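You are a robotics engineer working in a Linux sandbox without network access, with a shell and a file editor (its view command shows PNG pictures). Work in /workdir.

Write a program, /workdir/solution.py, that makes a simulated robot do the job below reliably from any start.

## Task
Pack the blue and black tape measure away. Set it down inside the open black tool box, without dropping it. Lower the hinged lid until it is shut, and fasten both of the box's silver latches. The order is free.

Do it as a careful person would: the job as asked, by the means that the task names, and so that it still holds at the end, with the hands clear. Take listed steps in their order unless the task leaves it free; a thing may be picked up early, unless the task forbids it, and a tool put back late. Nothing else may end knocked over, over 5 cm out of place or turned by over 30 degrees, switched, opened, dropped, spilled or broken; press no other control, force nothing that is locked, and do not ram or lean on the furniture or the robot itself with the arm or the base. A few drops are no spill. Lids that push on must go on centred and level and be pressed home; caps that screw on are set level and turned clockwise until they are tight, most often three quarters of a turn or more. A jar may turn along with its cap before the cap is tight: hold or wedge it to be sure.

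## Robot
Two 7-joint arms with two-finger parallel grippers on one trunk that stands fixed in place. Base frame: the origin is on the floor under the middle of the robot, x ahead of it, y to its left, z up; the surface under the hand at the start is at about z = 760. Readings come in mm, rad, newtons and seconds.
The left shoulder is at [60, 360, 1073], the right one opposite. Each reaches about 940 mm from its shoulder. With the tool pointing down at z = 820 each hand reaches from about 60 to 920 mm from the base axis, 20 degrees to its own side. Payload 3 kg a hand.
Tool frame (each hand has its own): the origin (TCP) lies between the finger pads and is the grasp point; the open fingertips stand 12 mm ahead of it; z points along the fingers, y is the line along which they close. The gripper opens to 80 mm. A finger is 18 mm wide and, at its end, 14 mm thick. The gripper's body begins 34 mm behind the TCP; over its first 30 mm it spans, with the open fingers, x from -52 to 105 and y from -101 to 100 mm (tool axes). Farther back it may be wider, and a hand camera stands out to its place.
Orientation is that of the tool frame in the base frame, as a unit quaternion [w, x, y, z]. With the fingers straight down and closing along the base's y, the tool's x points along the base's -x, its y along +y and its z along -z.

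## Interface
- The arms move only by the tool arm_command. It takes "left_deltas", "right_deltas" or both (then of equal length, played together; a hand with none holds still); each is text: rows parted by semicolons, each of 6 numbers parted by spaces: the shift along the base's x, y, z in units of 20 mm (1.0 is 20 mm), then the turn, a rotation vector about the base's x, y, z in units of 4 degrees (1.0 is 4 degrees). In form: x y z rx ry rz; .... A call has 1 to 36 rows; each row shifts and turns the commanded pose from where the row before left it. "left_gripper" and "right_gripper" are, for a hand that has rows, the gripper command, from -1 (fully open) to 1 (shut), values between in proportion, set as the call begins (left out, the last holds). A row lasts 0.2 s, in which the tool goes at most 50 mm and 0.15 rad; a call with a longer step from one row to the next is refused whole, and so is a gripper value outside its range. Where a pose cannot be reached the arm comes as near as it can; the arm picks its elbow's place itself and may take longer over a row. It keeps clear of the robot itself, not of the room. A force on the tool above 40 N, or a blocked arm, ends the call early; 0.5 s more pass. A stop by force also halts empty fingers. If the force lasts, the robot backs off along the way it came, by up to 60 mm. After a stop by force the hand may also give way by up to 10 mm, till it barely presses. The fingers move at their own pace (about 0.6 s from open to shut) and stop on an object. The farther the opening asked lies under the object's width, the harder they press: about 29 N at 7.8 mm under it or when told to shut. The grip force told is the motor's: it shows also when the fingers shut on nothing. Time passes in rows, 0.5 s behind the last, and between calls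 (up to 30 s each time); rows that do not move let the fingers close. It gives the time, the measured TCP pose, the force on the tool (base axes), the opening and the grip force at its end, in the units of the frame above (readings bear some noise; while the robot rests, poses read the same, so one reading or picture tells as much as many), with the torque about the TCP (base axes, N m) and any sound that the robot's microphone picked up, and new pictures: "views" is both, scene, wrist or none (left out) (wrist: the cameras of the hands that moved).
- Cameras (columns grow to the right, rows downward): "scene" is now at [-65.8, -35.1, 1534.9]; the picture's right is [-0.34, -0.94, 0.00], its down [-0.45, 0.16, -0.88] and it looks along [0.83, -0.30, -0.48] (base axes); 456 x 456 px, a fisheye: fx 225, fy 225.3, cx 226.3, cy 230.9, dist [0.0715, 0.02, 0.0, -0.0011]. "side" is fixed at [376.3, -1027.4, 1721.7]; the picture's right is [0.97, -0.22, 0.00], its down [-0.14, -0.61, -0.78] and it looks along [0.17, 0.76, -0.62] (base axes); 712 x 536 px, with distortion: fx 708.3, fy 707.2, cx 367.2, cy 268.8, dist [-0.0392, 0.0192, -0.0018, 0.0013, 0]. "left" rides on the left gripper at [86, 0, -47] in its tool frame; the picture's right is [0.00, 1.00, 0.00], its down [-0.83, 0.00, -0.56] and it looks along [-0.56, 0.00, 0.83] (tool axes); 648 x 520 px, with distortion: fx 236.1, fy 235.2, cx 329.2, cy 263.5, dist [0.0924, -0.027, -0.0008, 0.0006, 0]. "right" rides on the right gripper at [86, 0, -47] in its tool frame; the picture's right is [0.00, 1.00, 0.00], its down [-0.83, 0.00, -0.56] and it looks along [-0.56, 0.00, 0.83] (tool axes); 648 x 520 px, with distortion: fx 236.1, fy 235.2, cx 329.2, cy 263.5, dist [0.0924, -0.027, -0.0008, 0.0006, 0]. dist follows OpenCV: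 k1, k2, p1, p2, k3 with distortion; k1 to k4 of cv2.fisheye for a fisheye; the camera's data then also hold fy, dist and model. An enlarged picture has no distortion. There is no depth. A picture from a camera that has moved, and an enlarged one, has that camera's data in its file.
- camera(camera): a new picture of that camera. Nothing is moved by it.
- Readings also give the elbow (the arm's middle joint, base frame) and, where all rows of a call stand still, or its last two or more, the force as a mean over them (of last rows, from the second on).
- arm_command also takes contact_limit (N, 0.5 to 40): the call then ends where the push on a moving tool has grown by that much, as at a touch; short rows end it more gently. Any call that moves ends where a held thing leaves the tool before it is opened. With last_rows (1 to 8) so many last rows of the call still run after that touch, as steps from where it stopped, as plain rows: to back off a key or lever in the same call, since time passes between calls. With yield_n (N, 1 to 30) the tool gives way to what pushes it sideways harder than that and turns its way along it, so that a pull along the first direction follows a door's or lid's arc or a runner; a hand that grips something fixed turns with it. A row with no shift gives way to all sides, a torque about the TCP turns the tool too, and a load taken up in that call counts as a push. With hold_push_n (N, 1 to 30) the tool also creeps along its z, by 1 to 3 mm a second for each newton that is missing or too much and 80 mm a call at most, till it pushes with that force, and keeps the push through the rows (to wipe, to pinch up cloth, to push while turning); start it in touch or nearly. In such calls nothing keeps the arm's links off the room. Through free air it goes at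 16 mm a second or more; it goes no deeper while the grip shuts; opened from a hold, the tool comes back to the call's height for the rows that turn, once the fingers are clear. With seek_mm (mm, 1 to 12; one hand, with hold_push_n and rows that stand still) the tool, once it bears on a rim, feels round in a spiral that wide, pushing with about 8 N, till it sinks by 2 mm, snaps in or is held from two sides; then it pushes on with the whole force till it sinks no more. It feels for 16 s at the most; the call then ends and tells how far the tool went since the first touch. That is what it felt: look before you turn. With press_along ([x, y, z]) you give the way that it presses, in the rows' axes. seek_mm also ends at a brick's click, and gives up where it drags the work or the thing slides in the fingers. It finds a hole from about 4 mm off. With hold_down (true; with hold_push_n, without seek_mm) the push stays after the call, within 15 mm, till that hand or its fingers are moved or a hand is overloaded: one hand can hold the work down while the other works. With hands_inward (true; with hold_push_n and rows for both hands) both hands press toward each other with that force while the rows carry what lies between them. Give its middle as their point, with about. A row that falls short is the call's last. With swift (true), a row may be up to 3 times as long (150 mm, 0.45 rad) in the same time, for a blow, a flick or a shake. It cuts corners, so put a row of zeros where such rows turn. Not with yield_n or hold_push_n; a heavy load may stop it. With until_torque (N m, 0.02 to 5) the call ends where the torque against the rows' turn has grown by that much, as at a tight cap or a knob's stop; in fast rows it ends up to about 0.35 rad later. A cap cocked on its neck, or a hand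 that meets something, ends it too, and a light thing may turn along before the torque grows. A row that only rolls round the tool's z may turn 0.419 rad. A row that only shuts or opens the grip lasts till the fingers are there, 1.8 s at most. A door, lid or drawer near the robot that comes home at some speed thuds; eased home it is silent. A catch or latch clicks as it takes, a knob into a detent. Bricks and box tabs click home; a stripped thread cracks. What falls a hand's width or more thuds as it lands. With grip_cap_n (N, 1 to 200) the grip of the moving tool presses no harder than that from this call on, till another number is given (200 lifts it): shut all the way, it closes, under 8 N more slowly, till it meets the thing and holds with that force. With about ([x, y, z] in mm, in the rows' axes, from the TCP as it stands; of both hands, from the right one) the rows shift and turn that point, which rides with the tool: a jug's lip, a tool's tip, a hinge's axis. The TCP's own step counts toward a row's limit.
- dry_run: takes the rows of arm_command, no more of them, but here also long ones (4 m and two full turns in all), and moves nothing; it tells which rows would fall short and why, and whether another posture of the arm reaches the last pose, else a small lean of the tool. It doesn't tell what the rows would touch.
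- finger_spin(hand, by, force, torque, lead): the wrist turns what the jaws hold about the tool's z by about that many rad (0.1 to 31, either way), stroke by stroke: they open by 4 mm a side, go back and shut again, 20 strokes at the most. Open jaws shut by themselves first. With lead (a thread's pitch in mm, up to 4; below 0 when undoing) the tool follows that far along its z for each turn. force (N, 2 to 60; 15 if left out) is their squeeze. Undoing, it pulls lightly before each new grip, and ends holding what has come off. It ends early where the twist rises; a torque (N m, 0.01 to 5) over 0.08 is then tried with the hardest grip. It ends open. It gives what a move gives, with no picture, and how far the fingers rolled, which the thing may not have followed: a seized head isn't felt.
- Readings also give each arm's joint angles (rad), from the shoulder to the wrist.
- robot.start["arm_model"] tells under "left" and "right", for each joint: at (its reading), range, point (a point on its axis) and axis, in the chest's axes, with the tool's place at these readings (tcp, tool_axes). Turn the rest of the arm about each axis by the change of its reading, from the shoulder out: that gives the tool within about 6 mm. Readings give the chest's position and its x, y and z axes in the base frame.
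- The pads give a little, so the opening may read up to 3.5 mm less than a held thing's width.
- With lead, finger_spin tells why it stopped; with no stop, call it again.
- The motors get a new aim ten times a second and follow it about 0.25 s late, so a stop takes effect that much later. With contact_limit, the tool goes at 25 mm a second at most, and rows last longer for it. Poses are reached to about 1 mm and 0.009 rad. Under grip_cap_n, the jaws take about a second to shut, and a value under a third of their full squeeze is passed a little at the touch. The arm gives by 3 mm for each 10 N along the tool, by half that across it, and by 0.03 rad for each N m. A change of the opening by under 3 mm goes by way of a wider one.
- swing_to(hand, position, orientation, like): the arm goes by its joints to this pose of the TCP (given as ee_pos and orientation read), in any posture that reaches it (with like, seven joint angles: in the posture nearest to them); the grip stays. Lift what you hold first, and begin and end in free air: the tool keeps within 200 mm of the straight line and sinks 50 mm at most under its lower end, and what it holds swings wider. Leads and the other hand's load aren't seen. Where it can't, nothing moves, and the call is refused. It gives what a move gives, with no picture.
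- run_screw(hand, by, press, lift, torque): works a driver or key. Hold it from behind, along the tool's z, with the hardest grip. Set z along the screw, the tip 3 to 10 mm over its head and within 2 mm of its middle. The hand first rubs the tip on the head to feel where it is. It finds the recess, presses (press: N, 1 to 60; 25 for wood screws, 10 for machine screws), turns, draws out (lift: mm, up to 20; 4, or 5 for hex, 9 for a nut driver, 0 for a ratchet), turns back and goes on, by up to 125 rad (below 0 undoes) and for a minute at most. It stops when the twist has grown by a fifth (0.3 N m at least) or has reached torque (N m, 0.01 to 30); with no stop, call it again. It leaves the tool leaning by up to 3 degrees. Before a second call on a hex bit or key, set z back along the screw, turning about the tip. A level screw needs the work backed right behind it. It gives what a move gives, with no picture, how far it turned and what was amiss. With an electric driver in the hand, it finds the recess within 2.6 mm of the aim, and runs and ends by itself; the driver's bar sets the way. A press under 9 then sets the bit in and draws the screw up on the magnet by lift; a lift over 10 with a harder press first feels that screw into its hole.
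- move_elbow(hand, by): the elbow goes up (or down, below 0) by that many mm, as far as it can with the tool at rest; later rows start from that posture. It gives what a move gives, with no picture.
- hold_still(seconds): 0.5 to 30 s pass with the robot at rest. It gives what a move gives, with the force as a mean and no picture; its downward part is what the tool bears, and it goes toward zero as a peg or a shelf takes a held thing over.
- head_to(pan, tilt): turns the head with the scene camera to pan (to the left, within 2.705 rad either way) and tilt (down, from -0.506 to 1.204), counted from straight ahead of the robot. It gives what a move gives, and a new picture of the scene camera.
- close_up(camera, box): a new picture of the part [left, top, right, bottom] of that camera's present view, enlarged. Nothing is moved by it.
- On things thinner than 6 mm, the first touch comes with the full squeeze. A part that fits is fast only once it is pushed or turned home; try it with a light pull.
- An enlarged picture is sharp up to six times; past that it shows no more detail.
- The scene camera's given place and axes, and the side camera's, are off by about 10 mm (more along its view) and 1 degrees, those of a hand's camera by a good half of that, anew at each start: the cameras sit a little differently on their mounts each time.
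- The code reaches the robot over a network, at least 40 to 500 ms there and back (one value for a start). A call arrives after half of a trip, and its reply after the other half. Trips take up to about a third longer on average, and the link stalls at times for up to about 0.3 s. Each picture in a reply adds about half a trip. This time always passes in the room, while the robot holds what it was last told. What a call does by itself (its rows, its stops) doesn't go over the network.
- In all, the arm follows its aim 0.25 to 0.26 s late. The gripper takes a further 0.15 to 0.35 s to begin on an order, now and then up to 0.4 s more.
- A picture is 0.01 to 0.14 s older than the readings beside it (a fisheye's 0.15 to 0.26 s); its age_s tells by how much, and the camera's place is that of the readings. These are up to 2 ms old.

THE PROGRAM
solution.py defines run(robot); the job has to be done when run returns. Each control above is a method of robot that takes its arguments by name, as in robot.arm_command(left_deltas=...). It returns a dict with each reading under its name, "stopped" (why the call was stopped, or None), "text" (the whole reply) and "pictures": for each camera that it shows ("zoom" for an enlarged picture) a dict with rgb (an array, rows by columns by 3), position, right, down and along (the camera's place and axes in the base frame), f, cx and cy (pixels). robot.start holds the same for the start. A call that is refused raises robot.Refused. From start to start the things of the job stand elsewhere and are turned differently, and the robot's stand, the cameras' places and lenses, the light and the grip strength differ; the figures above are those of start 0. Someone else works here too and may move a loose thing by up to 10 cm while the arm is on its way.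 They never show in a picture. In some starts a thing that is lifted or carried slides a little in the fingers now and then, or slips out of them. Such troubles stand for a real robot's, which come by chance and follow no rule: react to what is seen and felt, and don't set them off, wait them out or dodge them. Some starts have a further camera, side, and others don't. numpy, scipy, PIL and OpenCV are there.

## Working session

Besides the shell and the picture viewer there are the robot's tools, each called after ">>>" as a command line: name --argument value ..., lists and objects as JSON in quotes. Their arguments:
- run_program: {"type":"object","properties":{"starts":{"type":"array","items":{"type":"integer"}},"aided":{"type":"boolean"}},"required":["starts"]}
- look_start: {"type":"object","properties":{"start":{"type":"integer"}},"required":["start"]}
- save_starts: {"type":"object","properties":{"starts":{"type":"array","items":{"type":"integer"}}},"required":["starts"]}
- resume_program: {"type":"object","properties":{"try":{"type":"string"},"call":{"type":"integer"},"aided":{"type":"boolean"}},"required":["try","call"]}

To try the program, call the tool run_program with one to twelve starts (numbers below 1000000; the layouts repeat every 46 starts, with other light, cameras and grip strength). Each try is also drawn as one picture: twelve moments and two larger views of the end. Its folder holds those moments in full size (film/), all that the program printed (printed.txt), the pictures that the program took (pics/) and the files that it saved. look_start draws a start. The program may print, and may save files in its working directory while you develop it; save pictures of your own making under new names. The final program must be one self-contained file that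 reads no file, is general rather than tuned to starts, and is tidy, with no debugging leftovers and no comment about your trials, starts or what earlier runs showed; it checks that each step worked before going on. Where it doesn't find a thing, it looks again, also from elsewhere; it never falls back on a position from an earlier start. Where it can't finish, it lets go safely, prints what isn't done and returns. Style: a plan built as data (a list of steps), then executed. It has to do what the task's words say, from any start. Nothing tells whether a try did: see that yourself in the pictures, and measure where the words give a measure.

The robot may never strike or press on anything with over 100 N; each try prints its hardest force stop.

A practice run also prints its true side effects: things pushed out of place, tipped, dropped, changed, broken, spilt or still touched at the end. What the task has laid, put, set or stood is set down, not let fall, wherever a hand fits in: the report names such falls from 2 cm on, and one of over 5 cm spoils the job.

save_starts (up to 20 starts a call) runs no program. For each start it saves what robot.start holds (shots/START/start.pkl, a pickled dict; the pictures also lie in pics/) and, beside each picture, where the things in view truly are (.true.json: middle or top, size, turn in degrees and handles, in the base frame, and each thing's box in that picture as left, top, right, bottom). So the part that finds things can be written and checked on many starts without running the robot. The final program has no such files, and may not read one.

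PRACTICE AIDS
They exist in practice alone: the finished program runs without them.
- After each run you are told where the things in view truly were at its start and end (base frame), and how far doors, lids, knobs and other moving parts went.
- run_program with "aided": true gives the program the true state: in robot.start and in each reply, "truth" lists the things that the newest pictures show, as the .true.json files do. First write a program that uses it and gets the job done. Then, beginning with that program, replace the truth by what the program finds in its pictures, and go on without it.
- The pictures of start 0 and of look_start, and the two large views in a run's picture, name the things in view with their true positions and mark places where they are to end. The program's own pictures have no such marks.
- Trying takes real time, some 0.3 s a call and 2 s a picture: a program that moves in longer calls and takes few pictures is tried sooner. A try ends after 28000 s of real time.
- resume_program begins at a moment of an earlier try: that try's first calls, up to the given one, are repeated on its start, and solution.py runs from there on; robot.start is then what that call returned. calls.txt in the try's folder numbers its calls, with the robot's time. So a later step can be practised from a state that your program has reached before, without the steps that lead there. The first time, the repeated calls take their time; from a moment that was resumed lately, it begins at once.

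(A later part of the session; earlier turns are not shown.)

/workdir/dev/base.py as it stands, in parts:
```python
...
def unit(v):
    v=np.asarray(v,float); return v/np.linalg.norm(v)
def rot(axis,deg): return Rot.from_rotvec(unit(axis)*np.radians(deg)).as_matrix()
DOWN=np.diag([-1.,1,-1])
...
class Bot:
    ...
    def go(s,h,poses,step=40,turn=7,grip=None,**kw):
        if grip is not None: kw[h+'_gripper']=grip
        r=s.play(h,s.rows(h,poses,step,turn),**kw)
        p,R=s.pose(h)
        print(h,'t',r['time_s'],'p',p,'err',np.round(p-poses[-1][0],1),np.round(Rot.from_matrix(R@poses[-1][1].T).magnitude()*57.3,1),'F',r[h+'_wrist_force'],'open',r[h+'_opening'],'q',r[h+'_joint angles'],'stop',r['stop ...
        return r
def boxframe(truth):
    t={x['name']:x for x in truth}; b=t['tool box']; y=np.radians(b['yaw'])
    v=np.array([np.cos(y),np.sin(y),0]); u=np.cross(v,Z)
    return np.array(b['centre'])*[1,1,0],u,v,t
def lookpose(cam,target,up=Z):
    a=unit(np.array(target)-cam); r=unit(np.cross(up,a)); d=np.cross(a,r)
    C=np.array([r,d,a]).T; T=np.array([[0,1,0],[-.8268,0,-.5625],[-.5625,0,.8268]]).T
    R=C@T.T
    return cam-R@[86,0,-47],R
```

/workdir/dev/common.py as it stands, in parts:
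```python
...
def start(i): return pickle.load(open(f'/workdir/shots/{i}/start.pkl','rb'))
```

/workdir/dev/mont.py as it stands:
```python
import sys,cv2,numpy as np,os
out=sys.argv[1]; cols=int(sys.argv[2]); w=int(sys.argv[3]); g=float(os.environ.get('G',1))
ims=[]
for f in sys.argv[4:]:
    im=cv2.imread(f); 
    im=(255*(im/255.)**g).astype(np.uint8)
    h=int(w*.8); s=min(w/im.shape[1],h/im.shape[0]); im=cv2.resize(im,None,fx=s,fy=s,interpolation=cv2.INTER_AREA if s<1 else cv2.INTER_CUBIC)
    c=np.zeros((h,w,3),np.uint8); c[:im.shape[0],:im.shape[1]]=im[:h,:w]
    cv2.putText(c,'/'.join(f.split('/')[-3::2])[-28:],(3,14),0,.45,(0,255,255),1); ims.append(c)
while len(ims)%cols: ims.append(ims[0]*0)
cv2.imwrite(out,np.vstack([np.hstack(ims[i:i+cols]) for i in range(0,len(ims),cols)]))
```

View /workdir/dev/out/a.png

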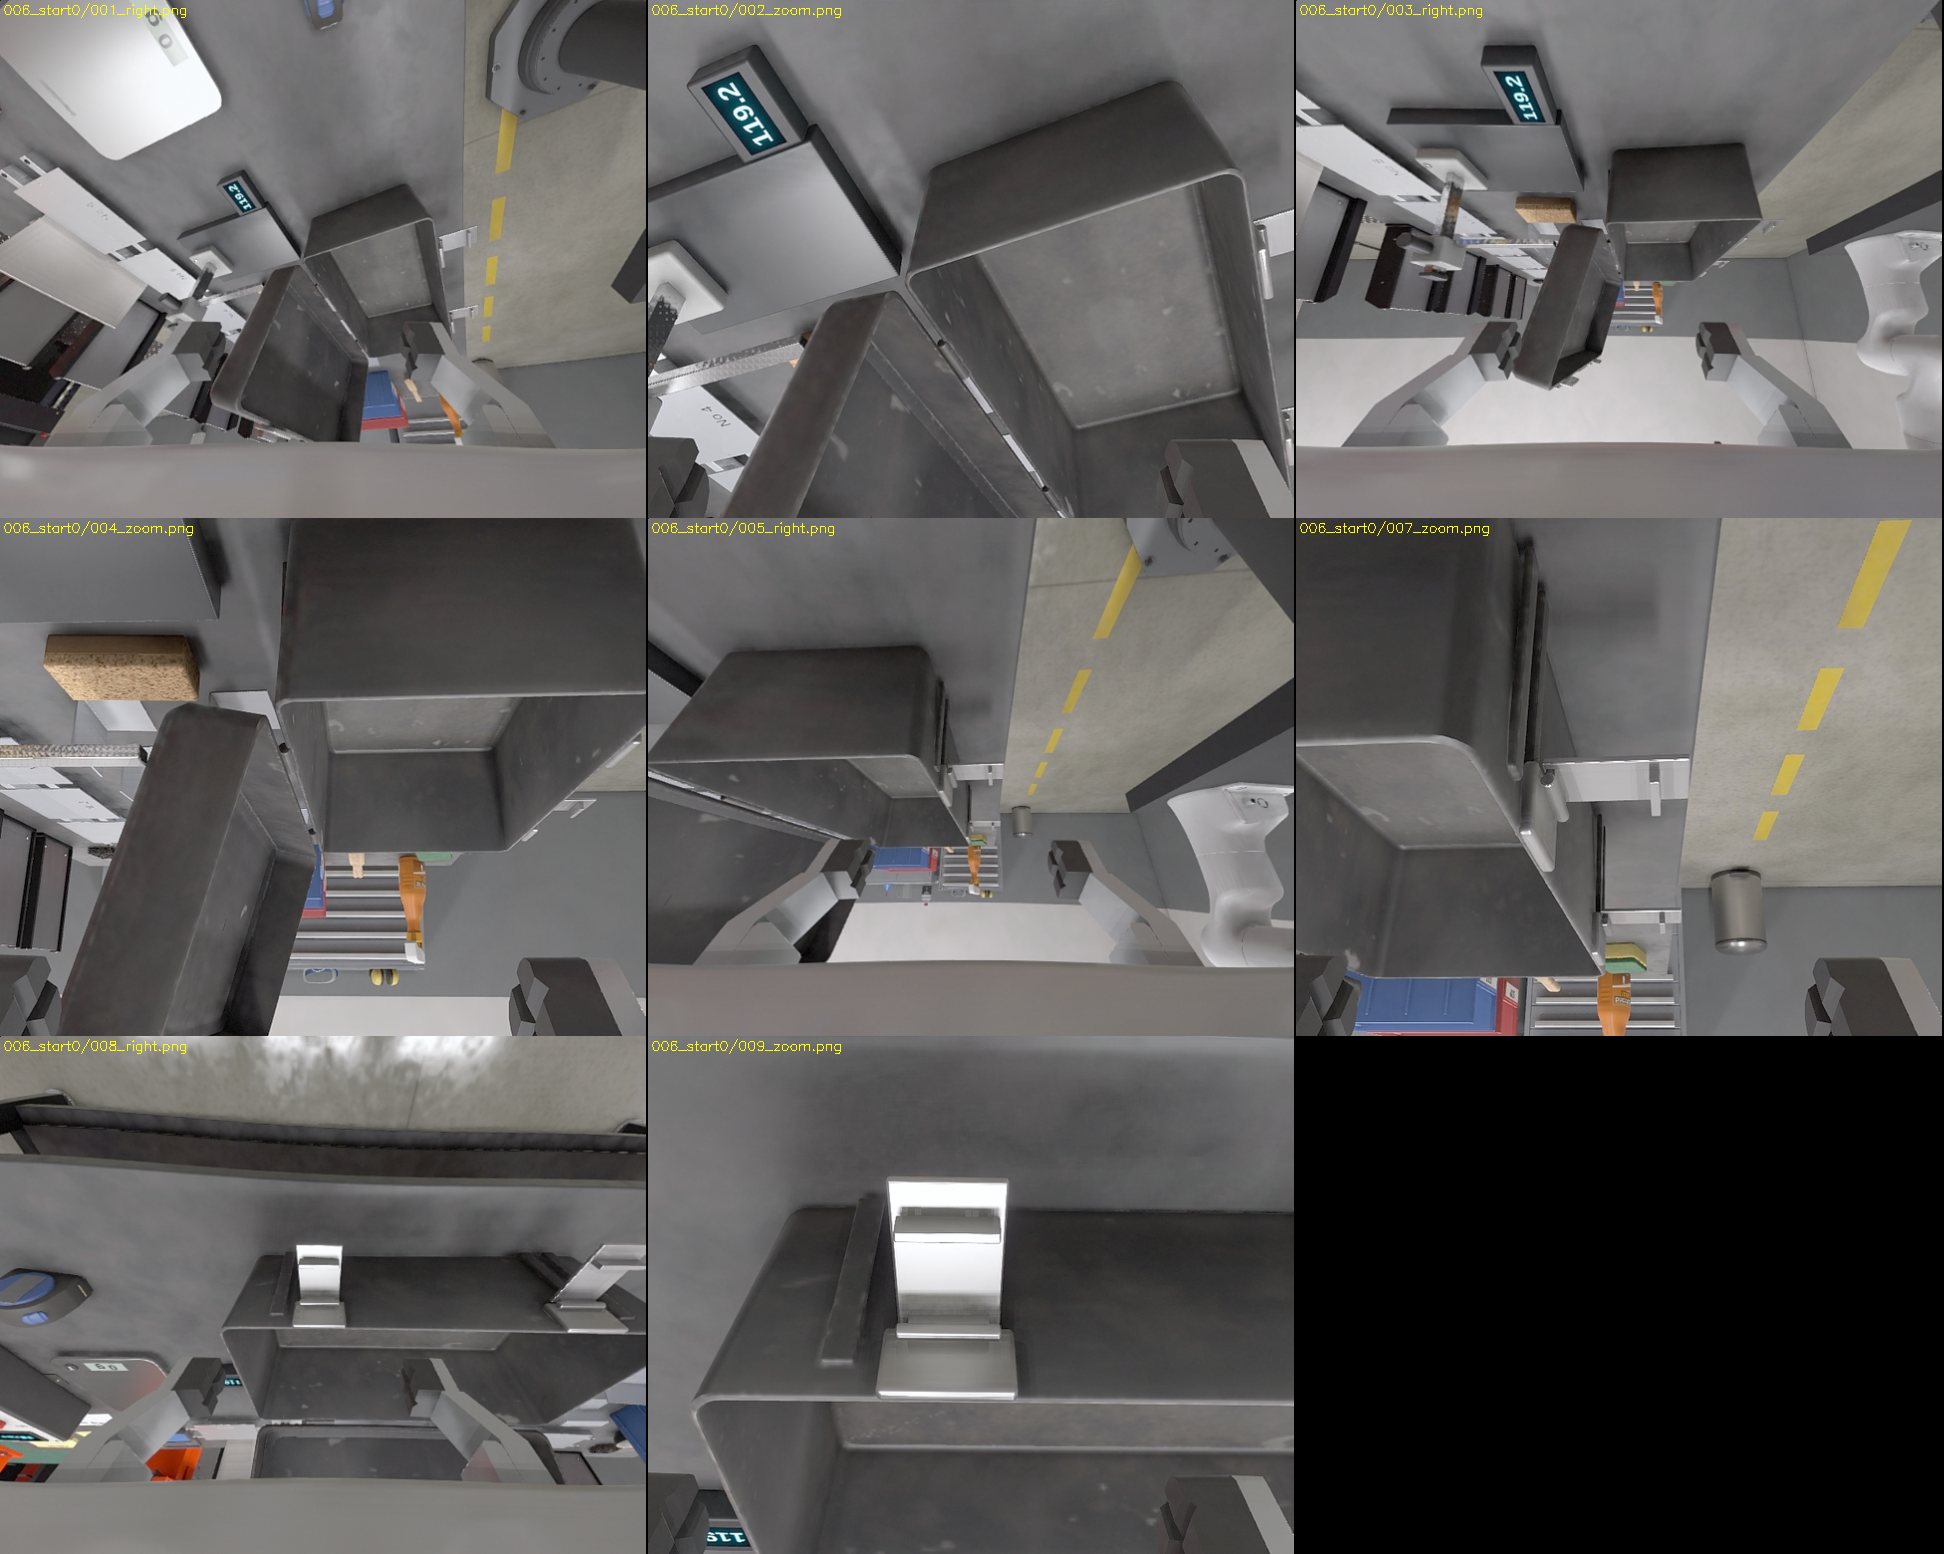

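```bash
cd /workdir; cat dev/base.py > solution.py; cat >> solution.py <<'E'
def lidang(r):
    return [(t['name'][-12:],t.get('now'),t['centre']) for t in r.get('truth',[]) if 'tool box' in t['name']]
def run(robot):
    b=Bot(robot)
    C,u,v,t=boxframe(robot.start['truth'])
    P=lambda a,c,z:C+a*u+c*v+z*Z
    for cam,tg in [(P(-200,-420,1300),P(-200,-200,1000)),(P(-200,-420,1030),P(-200,-200,1000))]:
        p,R=lookpose(cam,tg)
        r=b.go('right',[(p,R)],views='wrist')
    z=robot.close_up(camera='right',box=[224,163,434,363])
    p,R=lookpose(P(-200,-420,1300),P(-200,-200,1000)); b.go('right',[(p,R)])
    p,R=lookpose(P(-200,0,1280),P(-180,0,1080),up=-u)
    r=b.go('right',[(p,R)],views='wrist')
    R=rot(v,-45)@np.array([-u,v,-Z]).T
    L=lambda a,al,up,c:P(-106+al*np.cos(np.radians(a))-up*np.sin(np.radians(a)),c,884+al*np.sin(np.radians(a))+up*np.cos(np.radians(a)))
    b.go('right',[(L(105,330,150,-140),R),(L(105,180,100,-140),R)],grip=1,views='wrist')
    for a in [105,100,95,90,85,80,75,70,60]:
        r=b.go('right',[(L(a,180,60,-140),R)],step=5,views='wrist')
        print(a,lidang(r), r['text'] if a==60 else [l for l in r['text'].split('\n') if 'sound' in l or 'hear' in l])
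    r=robot.hold_still(seconds=3); print(r['text'])
E
```

```text
(no output)
```

>>> run_program --starts '[3]' --aided true

```text
start 3: the program ran to its end; ended at 43 s after 16 calls; force stops 0; side effects: none; picture: runs/007_start3/film.png
truly, at the start (base frame, mm): tape measure middle [769.0, -256.0, 793.0], turned 41.0 degrees; tool box middle [703.0, 10.0, 821.0], turned 88.0 degrees; tool box lid middle [529.0, 17.0, 978.0], turned to 105.0 degrees (shut 0.0, open 105.0); left tool box latch middle [833.0, -107.0, 855.0], turned to 90.0 degrees (shut 0.0, open 90.0); right tool box latch middle [842.0, 116.0, 855.0], turned to 90.0 degrees (shut 0.0, open 90.0)
truly, at the end (base frame, mm): tape measure middle [769.0, -256.0, 793.0], turned 41.0 degrees; tool box middle [703.0, 10.0, 821.0], turned 88.0 degrees; tool box lid middle [706.0, 10.0, 926.0], turned to -0.0 degrees (shut 0.0, open 105.0); left tool box latch middle [833.0, -107.0, 855.0], turned to 90.0 degrees (shut 0.0, open 90.0); right tool box latch middle [842.0, 116.0, 855.0], turned to 90.0 degrees (shut 0.0, open 90.0)
truly, parts that move: tool box lid turns from 0 (shut) to 105 (open) degrees: 105 at the start, -0 to 105 on the way, -0 at the end; left tool box latch turns from 0 (shut) to 90 (open) degrees: 90 at the start, 90 to 90 on the way, 90 at the end; right tool box latch turns from 0 (shut) to 90 (open) degrees: 90 at the start, 90 to 90 on the way, 90 at the end
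.0]), ('tool box lid', 71.4, [592.0, 14.0, 1001.0]), ('ol box latch', 90.0, [833.0, -107.0, 855.0]), ('ol box latch', 90.0, [842.0, 116.0, 855.0])] []
right t 35.9 p [ 597.1 -128.5 1073.7] err [-0.3 -2.1  0. ] 0.2 F [0.2, -0.1, 1.0] open 0.0 q [-0.948, -0.36, 1.333, 2.44, -0.284, 0.084, 0.815] stop None None
70 [('tool box', None, [703.0, 10.0, 821.0]), ('tool box lid', 64.5, [606.0, 14.0, 1000.0]), ('ol box latch', 90.0, [833.0, -107.0, 855.0]), ('ol box latch', 90.0, [842.0, 116.0, 855.0])] []
right t 38.3 p [ 630.9 -127.  1069.5] err [ 0.7  0.5 -0.4] 0.4 F [-0.2, 0.6, -0.5] open 0.0 q [-1.236, -0.333, 1.588, 2.337, -0.312, 0.093, 0.815] stop None None
60 [('tool box', None, [703.0, 10.0, 821.0]), ('tool box lid', -0.0, [706.0, 10.0, 926.0]), ('ol box latch', 90.0, [833.0, -107.0, 855.0]), ('ol box latch', 90.0, [842.0, 116.0, 855.0])] time_s: 38.3
left_ee_pos: [532.0, 202.0, 1285.2]
left_orientation: [0.0, 0.0, 1.0, 0.0]
left_wrist_force: [0.0, 0.0, -0.5]
left_ft_torque: [0.0, 0.02, -0.02]
left_opening: 79.8
left_grip_force: 0.0
left_joint angles: [0.204, -0.169, 0.105, 1.709, 0.017, 1.6, 0.309]
left_elbow: [83.8, 346.3, 1397.7]
right_ee_pos: [630.9, -127.0, 1069.5]
right_orientation: [0.382, 0.016, 0.924, -0.01]
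right_wrist_force: [-0.2, 0.6, -0.5]
right_ft_torque: [0.01, -0.03, 0.02]
right_opening: 0.0
right_grip_force: 22.4
right_joint angles: [-1.236, -0.333, 1.588, 2.337, -0.312, 0.093, 0.815]
right_elbow: [105.9, -232.8, 1371.0]
right joints allow a turn about the tool's z of: [2.443, -4.887]
chest position: [-0.0, -0.1, 1073.0]
chest axes: [[1.0, 0.0, -0.0001], [0.0, 1.0, 0.0], [0.0001, 0.0, 1.0]]
head pan, tilt: [0.333, 0.824]
heard: click
time_s: 42.4
left_ee_pos: [531.9, 202.0, 1285.2]
left_orientation: [0.0, 0.0, 1.0, 0.0]
left_wrist_force: [0.0, 0.3, -0.2]
left_mean force: [0.04, -0.02, -0.08]
left_ft_torque: [-0.01, 0.01, -0.04]
left_opening: 79.8
left_grip_force: 0.0
left_joint angles: [0.204, -0.169, 0.105, 1.709, 0.017, 1.6, 0.309]
left_elbow: [83.8, 346.3, 1397.7]
right_ee_pos: [630.6, -127.0, 1069.5]
right_orientation: [0.382, 0.016, 0.924, -0.01]
right_wrist_force: [-0.4, 0.8, 1.2]
right_mean force: [0.06, 0.03, 0.06]
right_ft_torque: [-0.01, -0.03, 0.01]
right_opening: 0.0
right_grip_force: 22.5
right_joint angles: [-1.236, -0.333, 1.587, 2.339, -0.312, 0.091, 0.815]
right_elbow: [104.8, -233.2, 1373.5]
chest position: [-0.1, -0.1, 1073.0]
chest axes: [[1.0, 0.0, 0.0], [0.0, 1.0, 0.0], [0.0, 0.0, 1.0]]
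head pan, tilt: [0.333, 0.824]
```

```bash
cd /workdir; cat runs/007_start3/printed.txt | head -24 | cut -c1-200; ls runs/007_start3/pics/*.png;  G=0.6 python3 dev/mont.py dev/out/a.png 3 648 $(ls runs/007_start3/pics/*.png | sed -n '5,9p;$p')
```

```text
right t 3.4 p [ 491.1 -314.2 1257.3] err [-0.4  1.   1.2] 0.1 F [-0.5, -0.2, 0.3] open 79.9 q [0.237, -0.389, -0.117, 1.998, -0.01, 1.525, -1.408] stop None None
right t 5.9 p [ 490.2 -310.6 1062.8] err [-1.5 -0.2  0.3] 0.4 F [-0.5, 0.0, -0.1] open 79.9 q [0.351, -0.293, -0.513, 2.473, 0.77, 1.164, -2.073] stop None None
right t 9.2 p [ 492.6 -317.3 1256.4] err [ 1.1 -2.1  0.3] 0.4 F [-0.1, 1.0, 0.2] open 79.9 q [0.248, -0.386, -0.131, 1.995, -0.014, 1.525, -1.417] stop None None
right t 12.9 p [ 468.8   20.9 1188.6] err [ 1.4  2.7 -0.2] 0.2 F [-1.0, 0.1, -0.2] open 79.9 q [0.553, -0.243, 0.29, 2.192, -0.646, 0.815, -1.89] stop None None
right t 19.9 p [ 446.4 -122.6 1033. ] err [-2.7 -1.4  1. ] 0.4 F [-0.5, -0.5, -1.1] open 0.0 q [-0.3, -0.635, 0.986, 2.847, -0.103, 0.072, 0.888] stop None None
right t 22.8 p [ 489.3 -123.8 1041.7] err [ 1.6 -1.2 -0.6] 0.4 F [-1.5, 0.8, 0.8] open 0.0 q [-0.466, -0.543, 1.042, 2.745, -0.155, 0.04, 0.845] stop None None
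105 [('tool box', None, [703.0, 10.0, 821.0]), ('tool box lid', 101.3, [535.0, 17.0, 983.0]), ('ol box latch', 90.0, [833.0, -107.0, 855.0]), ('ol box latch', 90.0, [842.0, 116.0, 855.0])] []
right t 24.7 p [ 501.5 -122.5 1051.4] err [-0.4  0.6  0.6] 0.4 F [-1.9, -1.0, -0.1] open 0.0 q [-0.494, -0.527, 1.045, 2.709, -0.162, 0.051, 0.836] stop None None
100 [('tool box', None, [703.0, 10.0, 821.0]), ('tool box lid', 96.8, [543.0, 16.0, 987.0]), ('ol box latch', 90.0, [833.0, -107.0, 855.0]), ('ol box latch', 90.0, [842.0, 116.0, 855.0])] []
right t 26.5 p [ 517.8 -124.8 1058.5] err [ 1.  -1.2  0.4] 0.3 F [-1.0, 0.3, -0.6] open 0.0 q [-0.545, -0.501, 1.061, 2.665, -0.176, 0.066, 0.824] stop None None
95 [('tool box', None, [703.0, 10.0, 821.0]), ('tool box lid', 91.3, [553.0, 16.0, 992.0]), ('ol box latch', 90.0, [833.0, -107.0, 855.0]), ('ol box latch', 90.0, [842.0, 116.0, 855.0])] []
right t 28.4 p [ 532.  -122.7 1064. ] err [-0.2  1.4  0. ] 0.4 F [-2.0, -0.6, -1.0] open 0.0 q [-0.593, -0.469, 1.087, 2.615, -0.192, 0.087, 0.815] stop None None
90 [('tool box', None, [703.0, 10.0, 821.0]), ('tool box lid', 86.6, [562.0, 16.0, 995.0]), ('ol box latch', 90.0, [833.0, -107.0, 855.0]), ('ol box latch', 90.0, [842.0, 116.0, 855.0])] []
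right t 30.3 p [ 548.2 -124.9 1067.7] err [ 0.1 -0.2 -0.8] 0.4 F [-1.3, 0.7, 0.1] open 0.0 q [-0.66, -0.438, 1.122, 2.574, -0.213, 0.087, 0.806] stop None None
85 [('tool box', None, [703.0, 10.0, 821.0]), ('tool box lid', 81.5, [572.0, 15.0, 998.0]), ('ol box latch', 90.0, [833.0, -107.0, 855.0]), ('ol box latch', 90.0, [842.0, 116.0, 855.0])] []
right t 32.1 p [ 563.7 -125.5 1071.3] err [-0.7 -0.3 -0.4] 0.4 F [-0.5, -0.4, 0.7] open 0.0 q [-0.738, -0.408, 1.173, 2.534, -0.237, 0.075, 0.803] stop None None
80 [('tool box', None, [703.0, 10.0, 821.0]), ('tool box lid', 76.7, [581.0, 15.0, 1000.0]), ('ol box latch', 90.0, [833.0, -107.0, 855.0]), ('ol box latch', 90.0, [842.0, 116.0, 855.0])] []
right t 34.0 p [ 581.4 -125.2 1073.9] err [0.6 0.6 0.5] 0.2 F [-0.4, 0.4, 0.3] open 0.0 q [-0.841, -0.384, 1.253, 2.48, -0.26, 0.086, 0.813] stop None None
75 [('tool box', None, [703.0, 10.0, 821.0]), ('tool box lid', 71.4, [592.0, 14.0, 1001.0]), ('ol box latch', 90.0, [833.0, -107.0, 855.0]), ('ol box latch', 90.0, [842.0, 116.0, 855.0])] []
right t 35.9 p [ 597.1 -128.5 1073.7] err [-0.3 -2.1  0. ] 0.2 F [0.2, -0.1, 1.0] open 0.0 q [-0.948, -0.36, 1.333, 2.44, -0.284, 0.084, 0.815] stop None None
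70 [('tool box', None, [703.0, 10.0, 821.0]), ('tool box lid', 64.5, [606.0, 14.0, 1000.0]), ('ol box latch', 90.0, [833.0, -107.0, 855.0]), ('ol box latch', 90.0, [842.0, 116.0, 855.0])] []
right t 38.3 p [ 630.9 -127.  1069.5] err [ 0.7  0.5 -0.4] 0.4 F [-0.2, 0.6, -0.5] open 0.0 q [-1.236, -0.333, 1.588, 2.337, -0.312, 0.093, 0.815] stop None None
60 [('tool box', None, [703.0, 10.0, 821.0]), ('tool box lid', -0.0, [706.0, 10.0, 926.0]), ('ol box latch', 90.0, [833.0, -107.0, 855.0]), ('ol box latch', 90.0, [842.0, 116.0, 855.0])] time_s: 38.3
left_ee_pos: [532.0, 202.0, 1285.2]
runs/007_start3/pics/000_left.png
runs/007_start3/pics/000_right.png
runs/007_start3/pics/000_scene.png
runs/007_start3/pics/000_side.png
runs/007_start3/pics/001_right.png
runs/007_start3/pics/002_right.png
runs/007_start3/pics/004_zoom.png
runs/007_start3/pics/006_right.png
runs/007_start3/pics/008_right.png
runs/007_start3/pics/010_right.png
runs/007_start3/pics/011_right.png
runs/007_start3/pics/012_right.png
runs/007_start3/pics/014_right.png
runs/007_start3/pics/015_right.png
runs/007_start3/pics/016_right.png
runs/007_start3/pics/018_right.png
runs/007_start3/pics/019_right.png
runs/007_start3/pics/020_right.png
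```

View /workdir/dev/out/a.png

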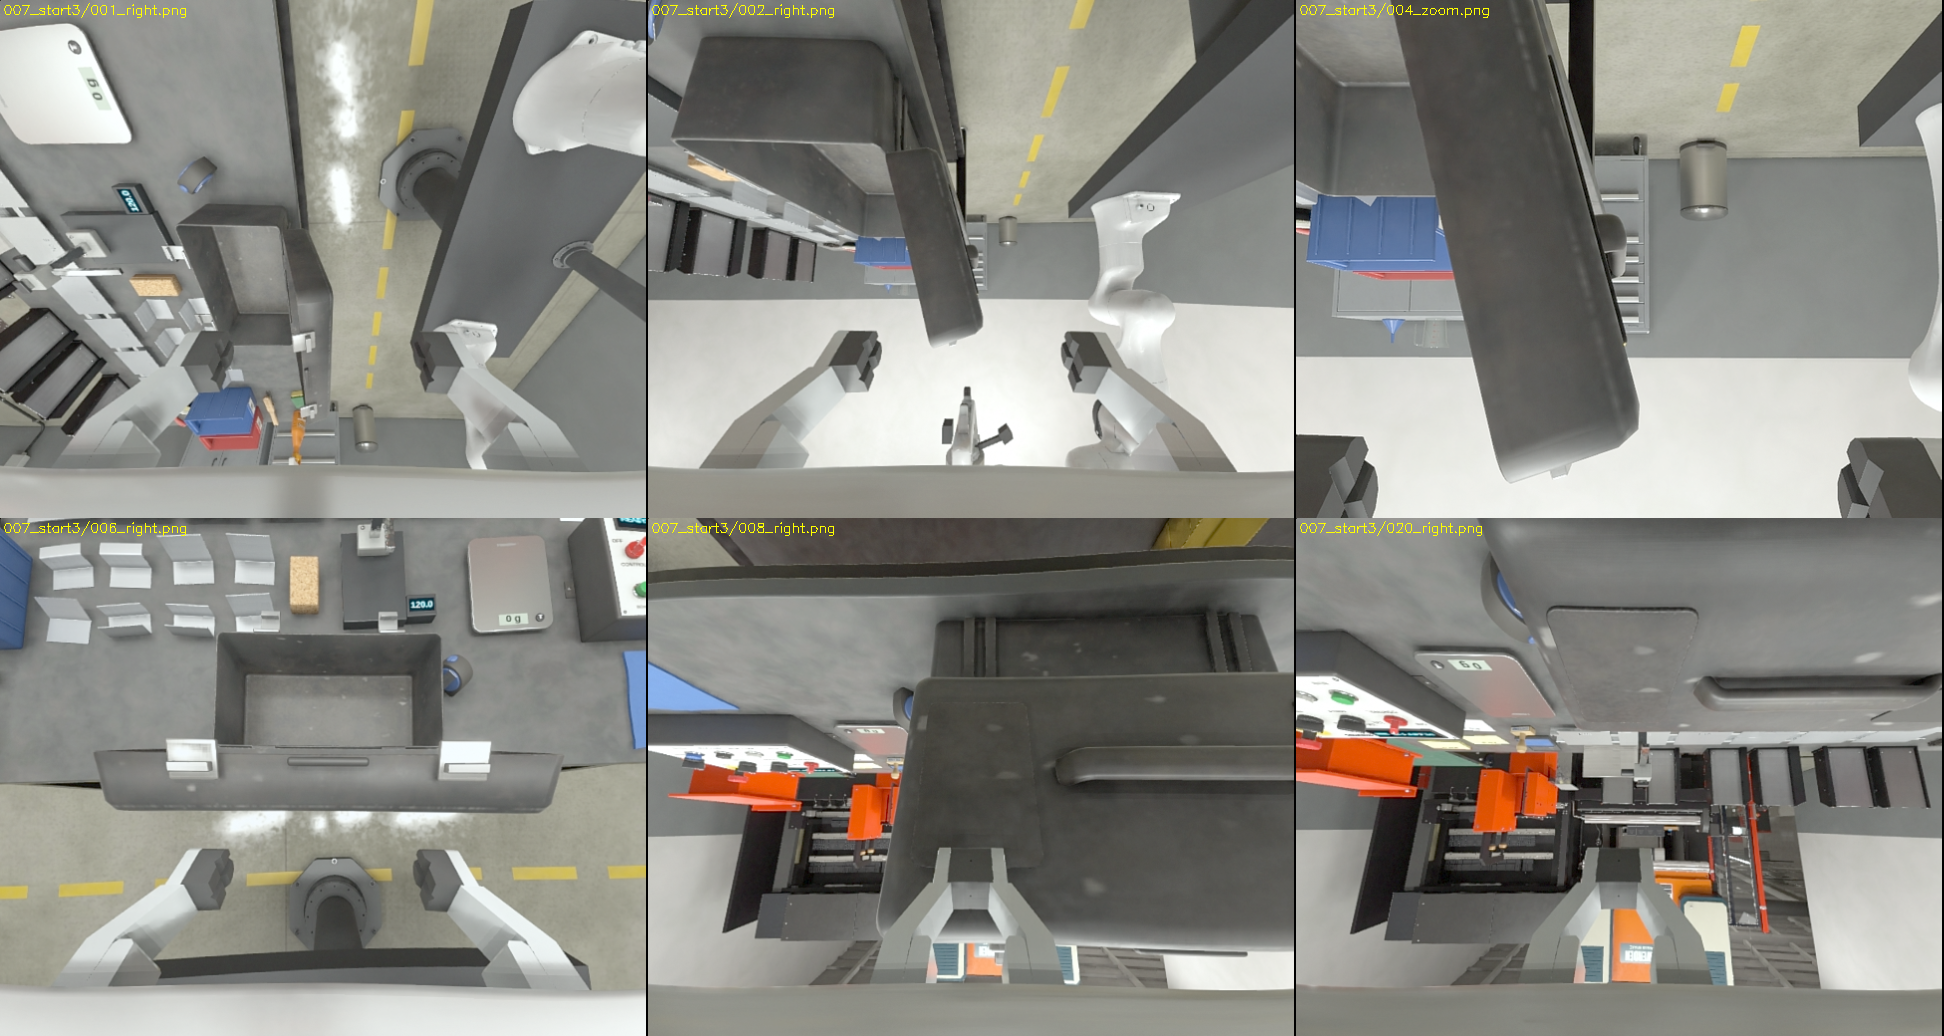

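View /workdir/runs/007_start3/film.png

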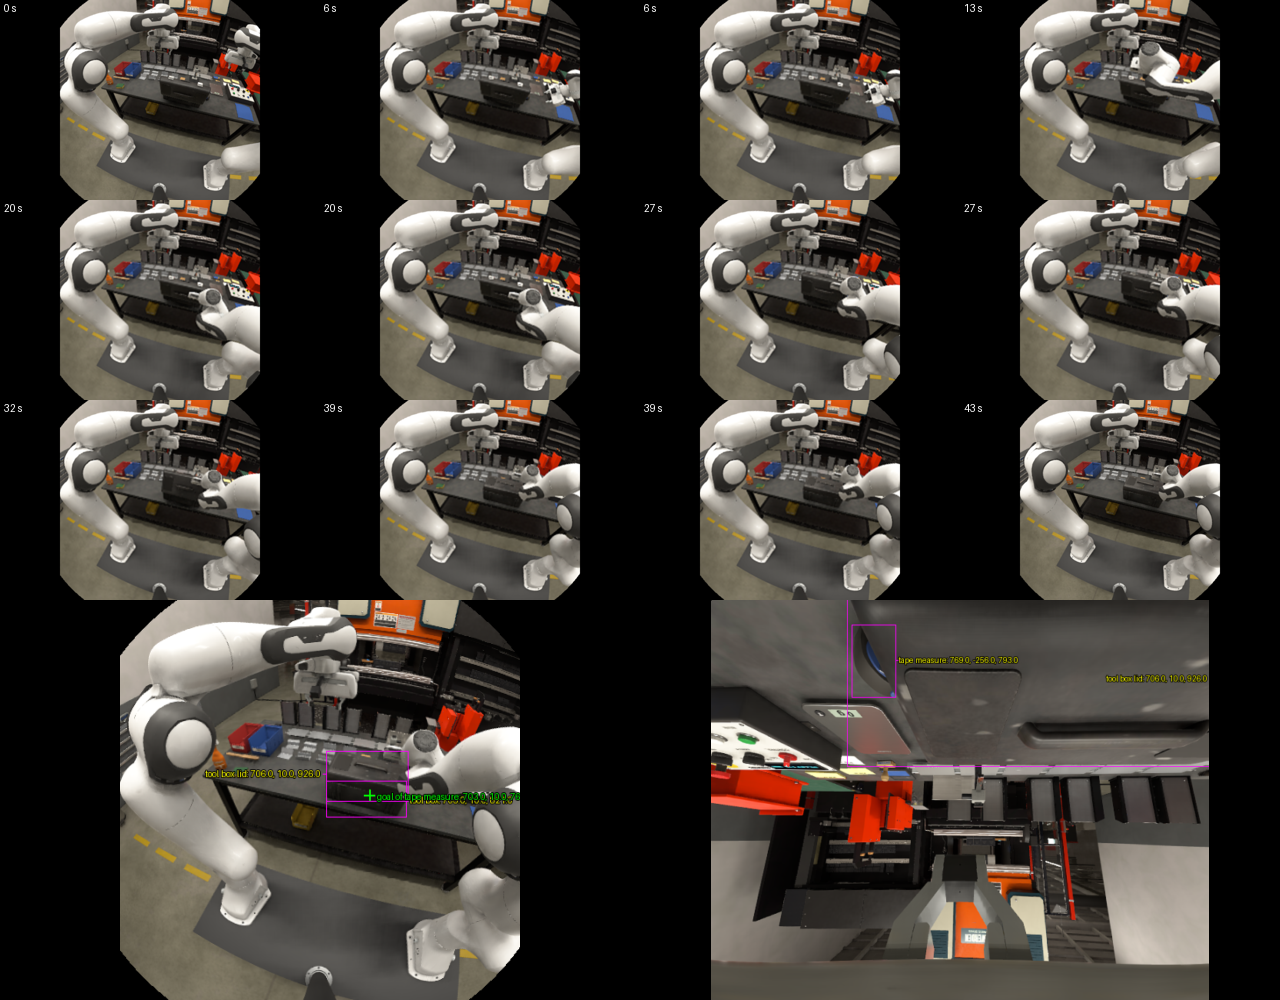

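```bash
cd /workdir; cat >> dev/base.py <<'E'
def state(r):
    t={x['name']:x for x in r.get('truth',[])}
    o=[]
    for n,k in [('tool box','box'),('tool box lid','lid'),('left tool box latch','L'),('right tool box latch','R'),('tape measure','tape')]:
        if n in t: o.append(f"{k}={t[n]['now']}" if 'now' in t[n] else f"{k}={t[n]['centre']}/{t[n]['yaw']}/{t[n]['tilt']}")
    return ' '.join(o)+' '+str(r.get('heard',''))
def frame(z,y):
    z=unit(z); y=unit(np.array(y)-z*(z@y)); return np.array([np.cross(y,z),y,z]).T
cd=lambda a:np.cos(np.radians(a)); sd=lambda a:np.sin(np.radians(a))
E
cat dev/base.py > solution.py; cat >> solution.py <<'E'
def run(robot):
    b=Bot(robot)
    C,u,v,t=boxframe(robot.start['truth'])
    P=lambda a,c,z:C+a*u+c*v+z*Z
    # photograph the left hand
    T=np.array([450,60,1150.])
    b.go('left',[(T,DOWN)],grip=-1)
    p,R=lookpose(T+[0,-330,70],T+[0,0,70]); b.go('right',[(p,R)],views='wrist')
    robot.close_up(camera='right',box=[224,163,434,363])
    b.go('left',[(T,rot(Z,-90)@DOWN)],grip=-1)
    robot.close_up(camera='right',box=[224,163,434,363])
    b.go('left',[(T,rot(Z,-90)@DOWN)],grip=1)
    robot.close_up(camera='right',box=[284,263,374,353])
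    b.go('left',[(np.array([450,350,1250.]),DOWN)],grip=-1)
    # lift the latch with the lid open
    R=frame(-u*cd(30)-Z*sd(30),-v)
    tip=R@np.array([-9,0,12])
    b.go('right',[(P(260,112,1000),R),(P(200,112,840)-tip,R),(P(150,112,840)-tip,R)],grip=1,views='wrist')
    for z in [850,860,870,880]:
        r=b.go('right',[(P(150,112,z)-tip,R)],step=3,views='wrist'); print(z,state(r))
    r=b.go('right',[(P(190,112,880)-tip,R)],step=5,views='wrist'); print(state(r))
    r=robot.hold_still(seconds=3); r=b.go('right',[(P(190,112,885)-tip,R)],step=5,views='wrist'); print(state(r))
    for a in [155,150,145,140,135,130]:
        r=b.go('right',[(P(a,112,890)-tip,R)],step=3,views='wrist'); print(a,state(r))
    r=b.go('right',[(P(190,112,885)-tip,R)],step=5,views='wrist'); print(state(r))
    # push the box
    b.go('right',[(P(190,0,850)-tip,R),(P(115,0,850)-tip,R)])
    for a in [100,96,92,88]:
        r=b.go('right',[(P(a,0,850)-tip,R)],step=2,views='wrist'); print(a,state(r))
    b.go('right',[(P(190,0,850)-tip,R)])
E
```

```text
(no output)
```

>>> run_program --starts '[0]' --aided true

```text
start 0: the program ran to its end; ended at 52 s after 29 calls; force stops 0; side effects: gauge slider was changed; picture: runs/008_start0/film.png
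truly, at the start (base frame, mm): tape measure middle [712.0, -370.0, 793.0], turned 82.0 degrees; tool box middle [749.0, 85.0, 821.0], turned -88.0 degrees; tool box lid middle [924.0, 90.0, 978.0], turned to 105.0 degrees (shut 0.0, open 105.0); left tool box latch middle [611.0, 194.0, 855.0], turned to 90.0 degrees (shut 0.0, open 90.0); right tool box latch middle [617.0, -30.0, 855.0], turned to 90.0 degrees (shut 0.0, open 90.0)
truly, at the end (base frame, mm): tape measure middle [712.0, -370.0, 793.0], turned 82.0 degrees; tool box middle [763.0, 82.0, 821.0], turned -92.0 degrees; tool box lid middle [938.0, 76.0, 978.0], turned to 105.0 degrees (shut 0.0, open 105.0); left tool box latch middle [632.0, 198.0, 855.0], turned to 90.0 degrees (shut 0.0, open 90.0); right tool box latch middle [636.0, -26.0, 882.0], turned to 14.3 degrees (shut 0.0, open 90.0); angle bracket middle [918.0, 170.0, 787.0], turned -87.0 degrees; channel bracket middle [920.0, 310.0, 775.0], turned -93.0 degrees
truly, parts that move: tool box lid turns from 0 (shut) to 105 (open) degrees: 105 at the start, 105 to 105 on the way, 105 at the end; left tool box latch turns from 0 (shut) to 90 (open) degrees: 90 at the start, 90 to 90 on the way, 90 at the end; right tool box latch turns from 0 (shut) to 90 (open) degrees: 90 at the start, 14.3 to 90 on the way, 14.3 at the end
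319, 1.988, 1.976, 2.443, 0.08, -0.993] stop None None
145 box=[749.0, 85.0, 821.0]/-88.0/0 lid=105.0 L=90.0 R=34.8 tape=[712.0, -370.0, 793.0]/82.0/1 
right t 37.3 p [598.4 -32.1 888.7] err [0.3 0.2 0.5] 0.2 F [0.0, -0.2, -0.1] open 0.0 q [-1.293, -1.312, 1.995, 1.958, 2.428, 0.066, -0.984] stop None None
140 box=[749.0, 85.0, 821.0]/-88.0/0 lid=105.0 L=90.0 R=28.1 tape=[712.0, -370.0, 793.0]/82.0/1 
right t 38.3 p [602.8 -32.2 888.9] err [-0.3 -0.   0.7] 0.2 F [-0.8, -0.4, -0.3] open 0.0 q [-1.306, -1.314, 1.995, 1.948, 2.423, 0.07, -0.983] stop None None
135 box=[749.0, 85.0, 821.0]/-88.0/0 lid=105.0 L=90.0 R=22.0 tape=[712.0, -370.0, 793.0]/82.0/1 
right t 39.3 p [607.9 -32.6 887.3] err [-0.2 -0.6 -0.9] 0.3 F [0.8, -0.4, 0.0] open 0.0 q [-1.326, -1.307, 2.004, 1.934, 2.402, 0.066, -0.979] stop None None
130 box=[749.0, 85.0, 821.0]/-88.0/0 lid=105.0 L=90.0 R=14.3 tape=[712.0, -370.0, 793.0]/82.0/1 
right t 42.3 p [548.9 -33.9 884.2] err [0.8 0.2 1. ] 0.3 F [-0.5, -0.7, 0.1] open 0.0 q [-1.155, -1.295, 1.995, 2.079, 2.477, 0.054, -0.986] stop None None
box=[749.0, 85.0, 821.0]/-88.0/0 lid=105.0 L=90.0 R=14.3 tape=[712.0, -370.0, 793.0]/82.0/1 
right t 44.0 p [620.3  80.7 849.5] err [1.1 0.2 1.3] 0.4 F [-0.5, -0.1, -0.2] open 0.0 q [-1.642, -1.264, 2.346, 1.401, 2.304, -0.342, -1.065] stop None None
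right t 46.0 p [631.5  79.9 847.2] err [-2.7 -1.1 -1. ] 0.5 F [-2.6, -0.8, 1.0] open 0.0 q [-1.688, -1.26, 2.374, 1.368, 2.285, -0.34, -1.082] stop None None
100 box=[749.0, 85.0, 821.0]/-88.0/0 lid=105.0 L=90.0 R=14.3 tape=[712.0, -370.0, 793.0]/82.0/1 
right t 47.4 p [636.   83.5 847.5] err [-2.2  2.4 -0.7] 0.5 F [-9.6, 1.5, 2.3] open 0.0 q [-1.737, -1.26, 2.421, 1.306, 2.269, -0.394, -1.107] stop None None
96 box=[753.0, 87.0, 821.0]/-90.0/0 lid=105.0 L=90.0 R=14.3 tape=[712.0, -370.0, 793.0]/82.0/1 
right t 48.9 p [641.2  83.1 847.9] err [-1.   1.8 -0.3] 0.6 F [-8.5, 5.9, -2.2] open 0.0 q [-1.74, -1.255, 2.414, 1.316, 2.26, -0.361, -1.103] stop None None
92 box=[759.0, 84.0, 821.0]/-91.0/0 lid=105.0 L=90.0 R=14.3 tape=[712.0, -370.0, 793.0]/82.0/1 
right t 50.2 p [644.9  82.2 848.1] err [-1.3  0.8 -0.1] 0.4 F [-11.9, 4.5, -0.4] open 0.0 q [-1.752, -1.262, 2.419, 1.299, 2.258, -0.37, -1.103] stop None None
88 box=[763.0, 82.0, 821.0]/-92.0/0 lid=105.0 L=90.0 R=14.3 tape=[712.0, -370.0, 793.0]/82.0/1 
right t 51.5 p [551.8  73.1 849.5] err [ 7.6 -4.7  1.3] 0.5 F [-0.2, 0.4, 0.5] open 0.0 q [-1.401, -1.243, 2.26, 1.655, 2.321, -0.295, -0.935] stop None None
```

```bash
cd /workdir; R=$(ls -d runs/* | tail -1); sed 's/ q \[[^]]*\]//' $R/printed.txt | cut -c1-200;  G=0.7 python3 dev/mont.py dev/out/a.png 2 800 $(ls $R/pics/*.png | sed -n '5,8p')
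```

```text
left t 2.3 p [ 450.1   54.6 1149.8] err [ 0.1 -5.4 -0.2] 0.2 F [0.5, 0.3, -0.9] open 80.0 stop None None
right t 5.9 p [ 451.5 -183.  1266.2] err [ 1.5 -0.2  1.5] 0.4 F [0.1, 0.2, 0.0] open 79.9 stop None None
left t 9.2 p [ 450.5   65.7 1148.9] err [ 0.5  5.7 -1.1] 0.2 F [0.4, 0.4, 0.0] open 80.0 stop None None
left t 10.7 p [ 449.5   60.1 1149.6] err [-0.5  0.1 -0.4] 0.2 F [0.1, 0.1, 0.3] open 0.2 stop None None
left t 13.9 p [ 451.1  348.5 1248.8] err [ 1.1 -1.5 -1.2] 0.6 F [-0.8, -1.0, 0.1] open 80.1 stop None None
right t 18.7 p [585.  -33.6 838.2] err [-3.1 -0.9 -0. ] 0.5 F [0.3, 0.6, 0.7] open 0.0 stop None None
right t 20.1 p [590.4 -32.1 847.9] err [ 2.3  0.6 -0.3] 0.3 F [-0.4, -0.5, -0.4] open 0.0 stop None None
850 box=[749.0, 85.0, 821.0]/-88.0/0 lid=105.0 L=90.0 R=78.7 tape=[712.0, -370.0, 793.0]/82.0/1 
right t 21.6 p [587.8 -32.7 857. ] err [-0.3 -0.  -1.2] 0.2 F [-0.3, 0.6, 0.0] open 0.0 stop None None
860 box=[749.0, 85.0, 821.0]/-88.0/0 lid=105.0 L=90.0 R=71.6 tape=[712.0, -370.0, 793.0]/82.0/1 
right t 23.0 p [588.7 -33.2 868.4] err [ 0.6 -0.5  0.2] 0.2 F [-0.5, 0.8, 0.0] open 0.0 stop None None
870 box=[749.0, 85.0, 821.0]/-88.0/0 lid=105.0 L=90.0 R=60.8 tape=[712.0, -370.0, 793.0]/82.0/1 
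right t 24.4 p [587.3 -32.  879. ] err [-0.8  0.7  0.8] 0.5 F [0.1, 0.6, -0.6] open 0.0 stop None None
880 box=[749.0, 85.0, 821.0]/-88.0/0 lid=105.0 L=90.0 R=49.7 tape=[712.0, -370.0, 793.0]/82.0/1 
right t 26.7 p [548.7 -34.6 879. ] err [ 0.6 -0.5  0.8] 0.2 F [0.8, 1.0, 0.8] open 0.0 stop None None
box=[749.0, 85.0, 821.0]/-88.0/0 lid=105.0 L=90.0 R=49.7 tape=[712.0, -370.0, 793.0]/82.0/1 
right t 31.0 p [547.7 -34.2 882.1] err [-0.4 -0.1 -1.1] 0.2 F [-0.2, -0.7, -0.5] open 0.0 stop None None
box=[749.0, 85.0, 821.0]/-88.0/0 lid=105.0 L=90.0 R=49.7 tape=[712.0, -370.0, 793.0]/82.0/1 
right t 34.0 p [584.5 -33.6 887.8] err [ 1.4 -0.7 -0.4] 0.4 F [1.2, 0.3, 0.3] open 0.0 stop None None
155 box=[749.0, 85.0, 821.0]/-88.0/0 lid=105.0 L=90.0 R=44.0 tape=[712.0, -370.0, 793.0]/82.0/1 
right t 35.1 p [586.8 -32.3 887.8] err [-1.3  0.4 -0.4] 0.3 F [-0.1, -0.3, 0.5] open 0.0 stop None None
150 box=[749.0, 85.0, 821.0]/-88.0/0 lid=105.0 L=90.0 R=41.9 tape=[712.0, -370.0, 793.0]/82.0/1 
right t 36.3 p [593.5 -31.7 888.2] err [ 0.4  0.8 -0. ] 0.5 F [-0.9, 0.1, -0.1] open 0.0 stop None None
145 box=[749.0, 85.0, 821.0]/-88.0/0 lid=105.0 L=90.0 R=34.8 tape=[712.0, -370.0, 793.0]/82.0/1 
right t 37.3 p [598.4 -32.1 888.7] err [0.3 0.2 0.5] 0.2 F [0.0, -0.2, -0.1] open 0.0 stop None None
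140 box=[749.0, 85.0, 821.0]/-88.0/0 lid=105.0 L=90.0 R=28.1 tape=[712.0, -370.0, 793.0]/82.0/1 
right t 38.3 p [602.8 -32.2 888.9] err [-0.3 -0.   0.7] 0.2 F [-0.8, -0.4, -0.3] open 0.0 stop None None
135 box=[749.0, 85.0, 821.0]/-88.0/0 lid=105.0 L=90.0 R=22.0 tape=[712.0, -370.0, 793.0]/82.0/1 
right t 39.3 p [607.9 -32.6 887.3] err [-0.2 -0.6 -0.9] 0.3 F [0.8, -0.4, 0.0] open 0.0 stop None None
130 box=[749.0, 85.0, 821.0]/-88.0/0 lid=105.0 L=90.0 R=14.3 tape=[712.0, -370.0, 793.0]/82.0/1 
right t 42.3 p [548.9 -33.9 884.2] err [0.8 0.2 1. ] 0.3 F [-0.5, -0.7, 0.1] open 0.0 stop None None
box=[749.0, 85.0, 821.0]/-88.0/0 lid=105.0 L=90.0 R=14.3 tape=[712.0, -370.0, 793.0]/82.0/1 
right t 44.0 p [620.3  80.7 849.5] err [1.1 0.2 1.3] 0.4 F [-0.5, -0.1, -0.2] open 0.0 stop None None
right t 46.0 p [631.5  79.9 847.2] err [-2.7 -1.1 -1. ] 0.5 F [-2.6, -0.8, 1.0] open 0.0 stop None None
100 box=[749.0, 85.0, 821.0]/-88.0/0 lid=105.0 L=90.0 R=14.3 tape=[712.0, -370.0, 793.0]/82.0/1 
right t 47.4 p [636.   83.5 847.5] err [-2.2  2.4 -0.7] 0.5 F [-9.6, 1.5, 2.3] open 0.0 stop None None
96 box=[753.0, 87.0, 821.0]/-90.0/0 lid=105.0 L=90.0 R=14.3 tape=[712.0, -370.0, 793.0]/82.0/1 
right t 48.9 p [641.2  83.1 847.9] err [-1.   1.8 -0.3] 0.6 F [-8.5, 5.9, -2.2] open 0.0 stop None None
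92 box=[759.0, 84.0, 821.0]/-91.0/0 lid=105.0 L=90.0 R=14.3 tape=[712.0, -370.0, 793.0]/82.0/1 
right t 50.2 p [644.9  82.2 848.1] err [-1.3  0.8 -0.1] 0.4 F [-11.9, 4.5, -0.4] open 0.0 stop None None
88 box=[763.0, 82.0, 821.0]/-92.0/0 lid=105.0 L=90.0 R=14.3 tape=[712.0, -370.0, 793.0]/82.0/1 
right t 51.5 p [551.8  73.1 849.5] err [ 7.6 -4.7  1.3] 0.5 F [-0.2, 0.4, 0.5] open 0.0 stop None None
```

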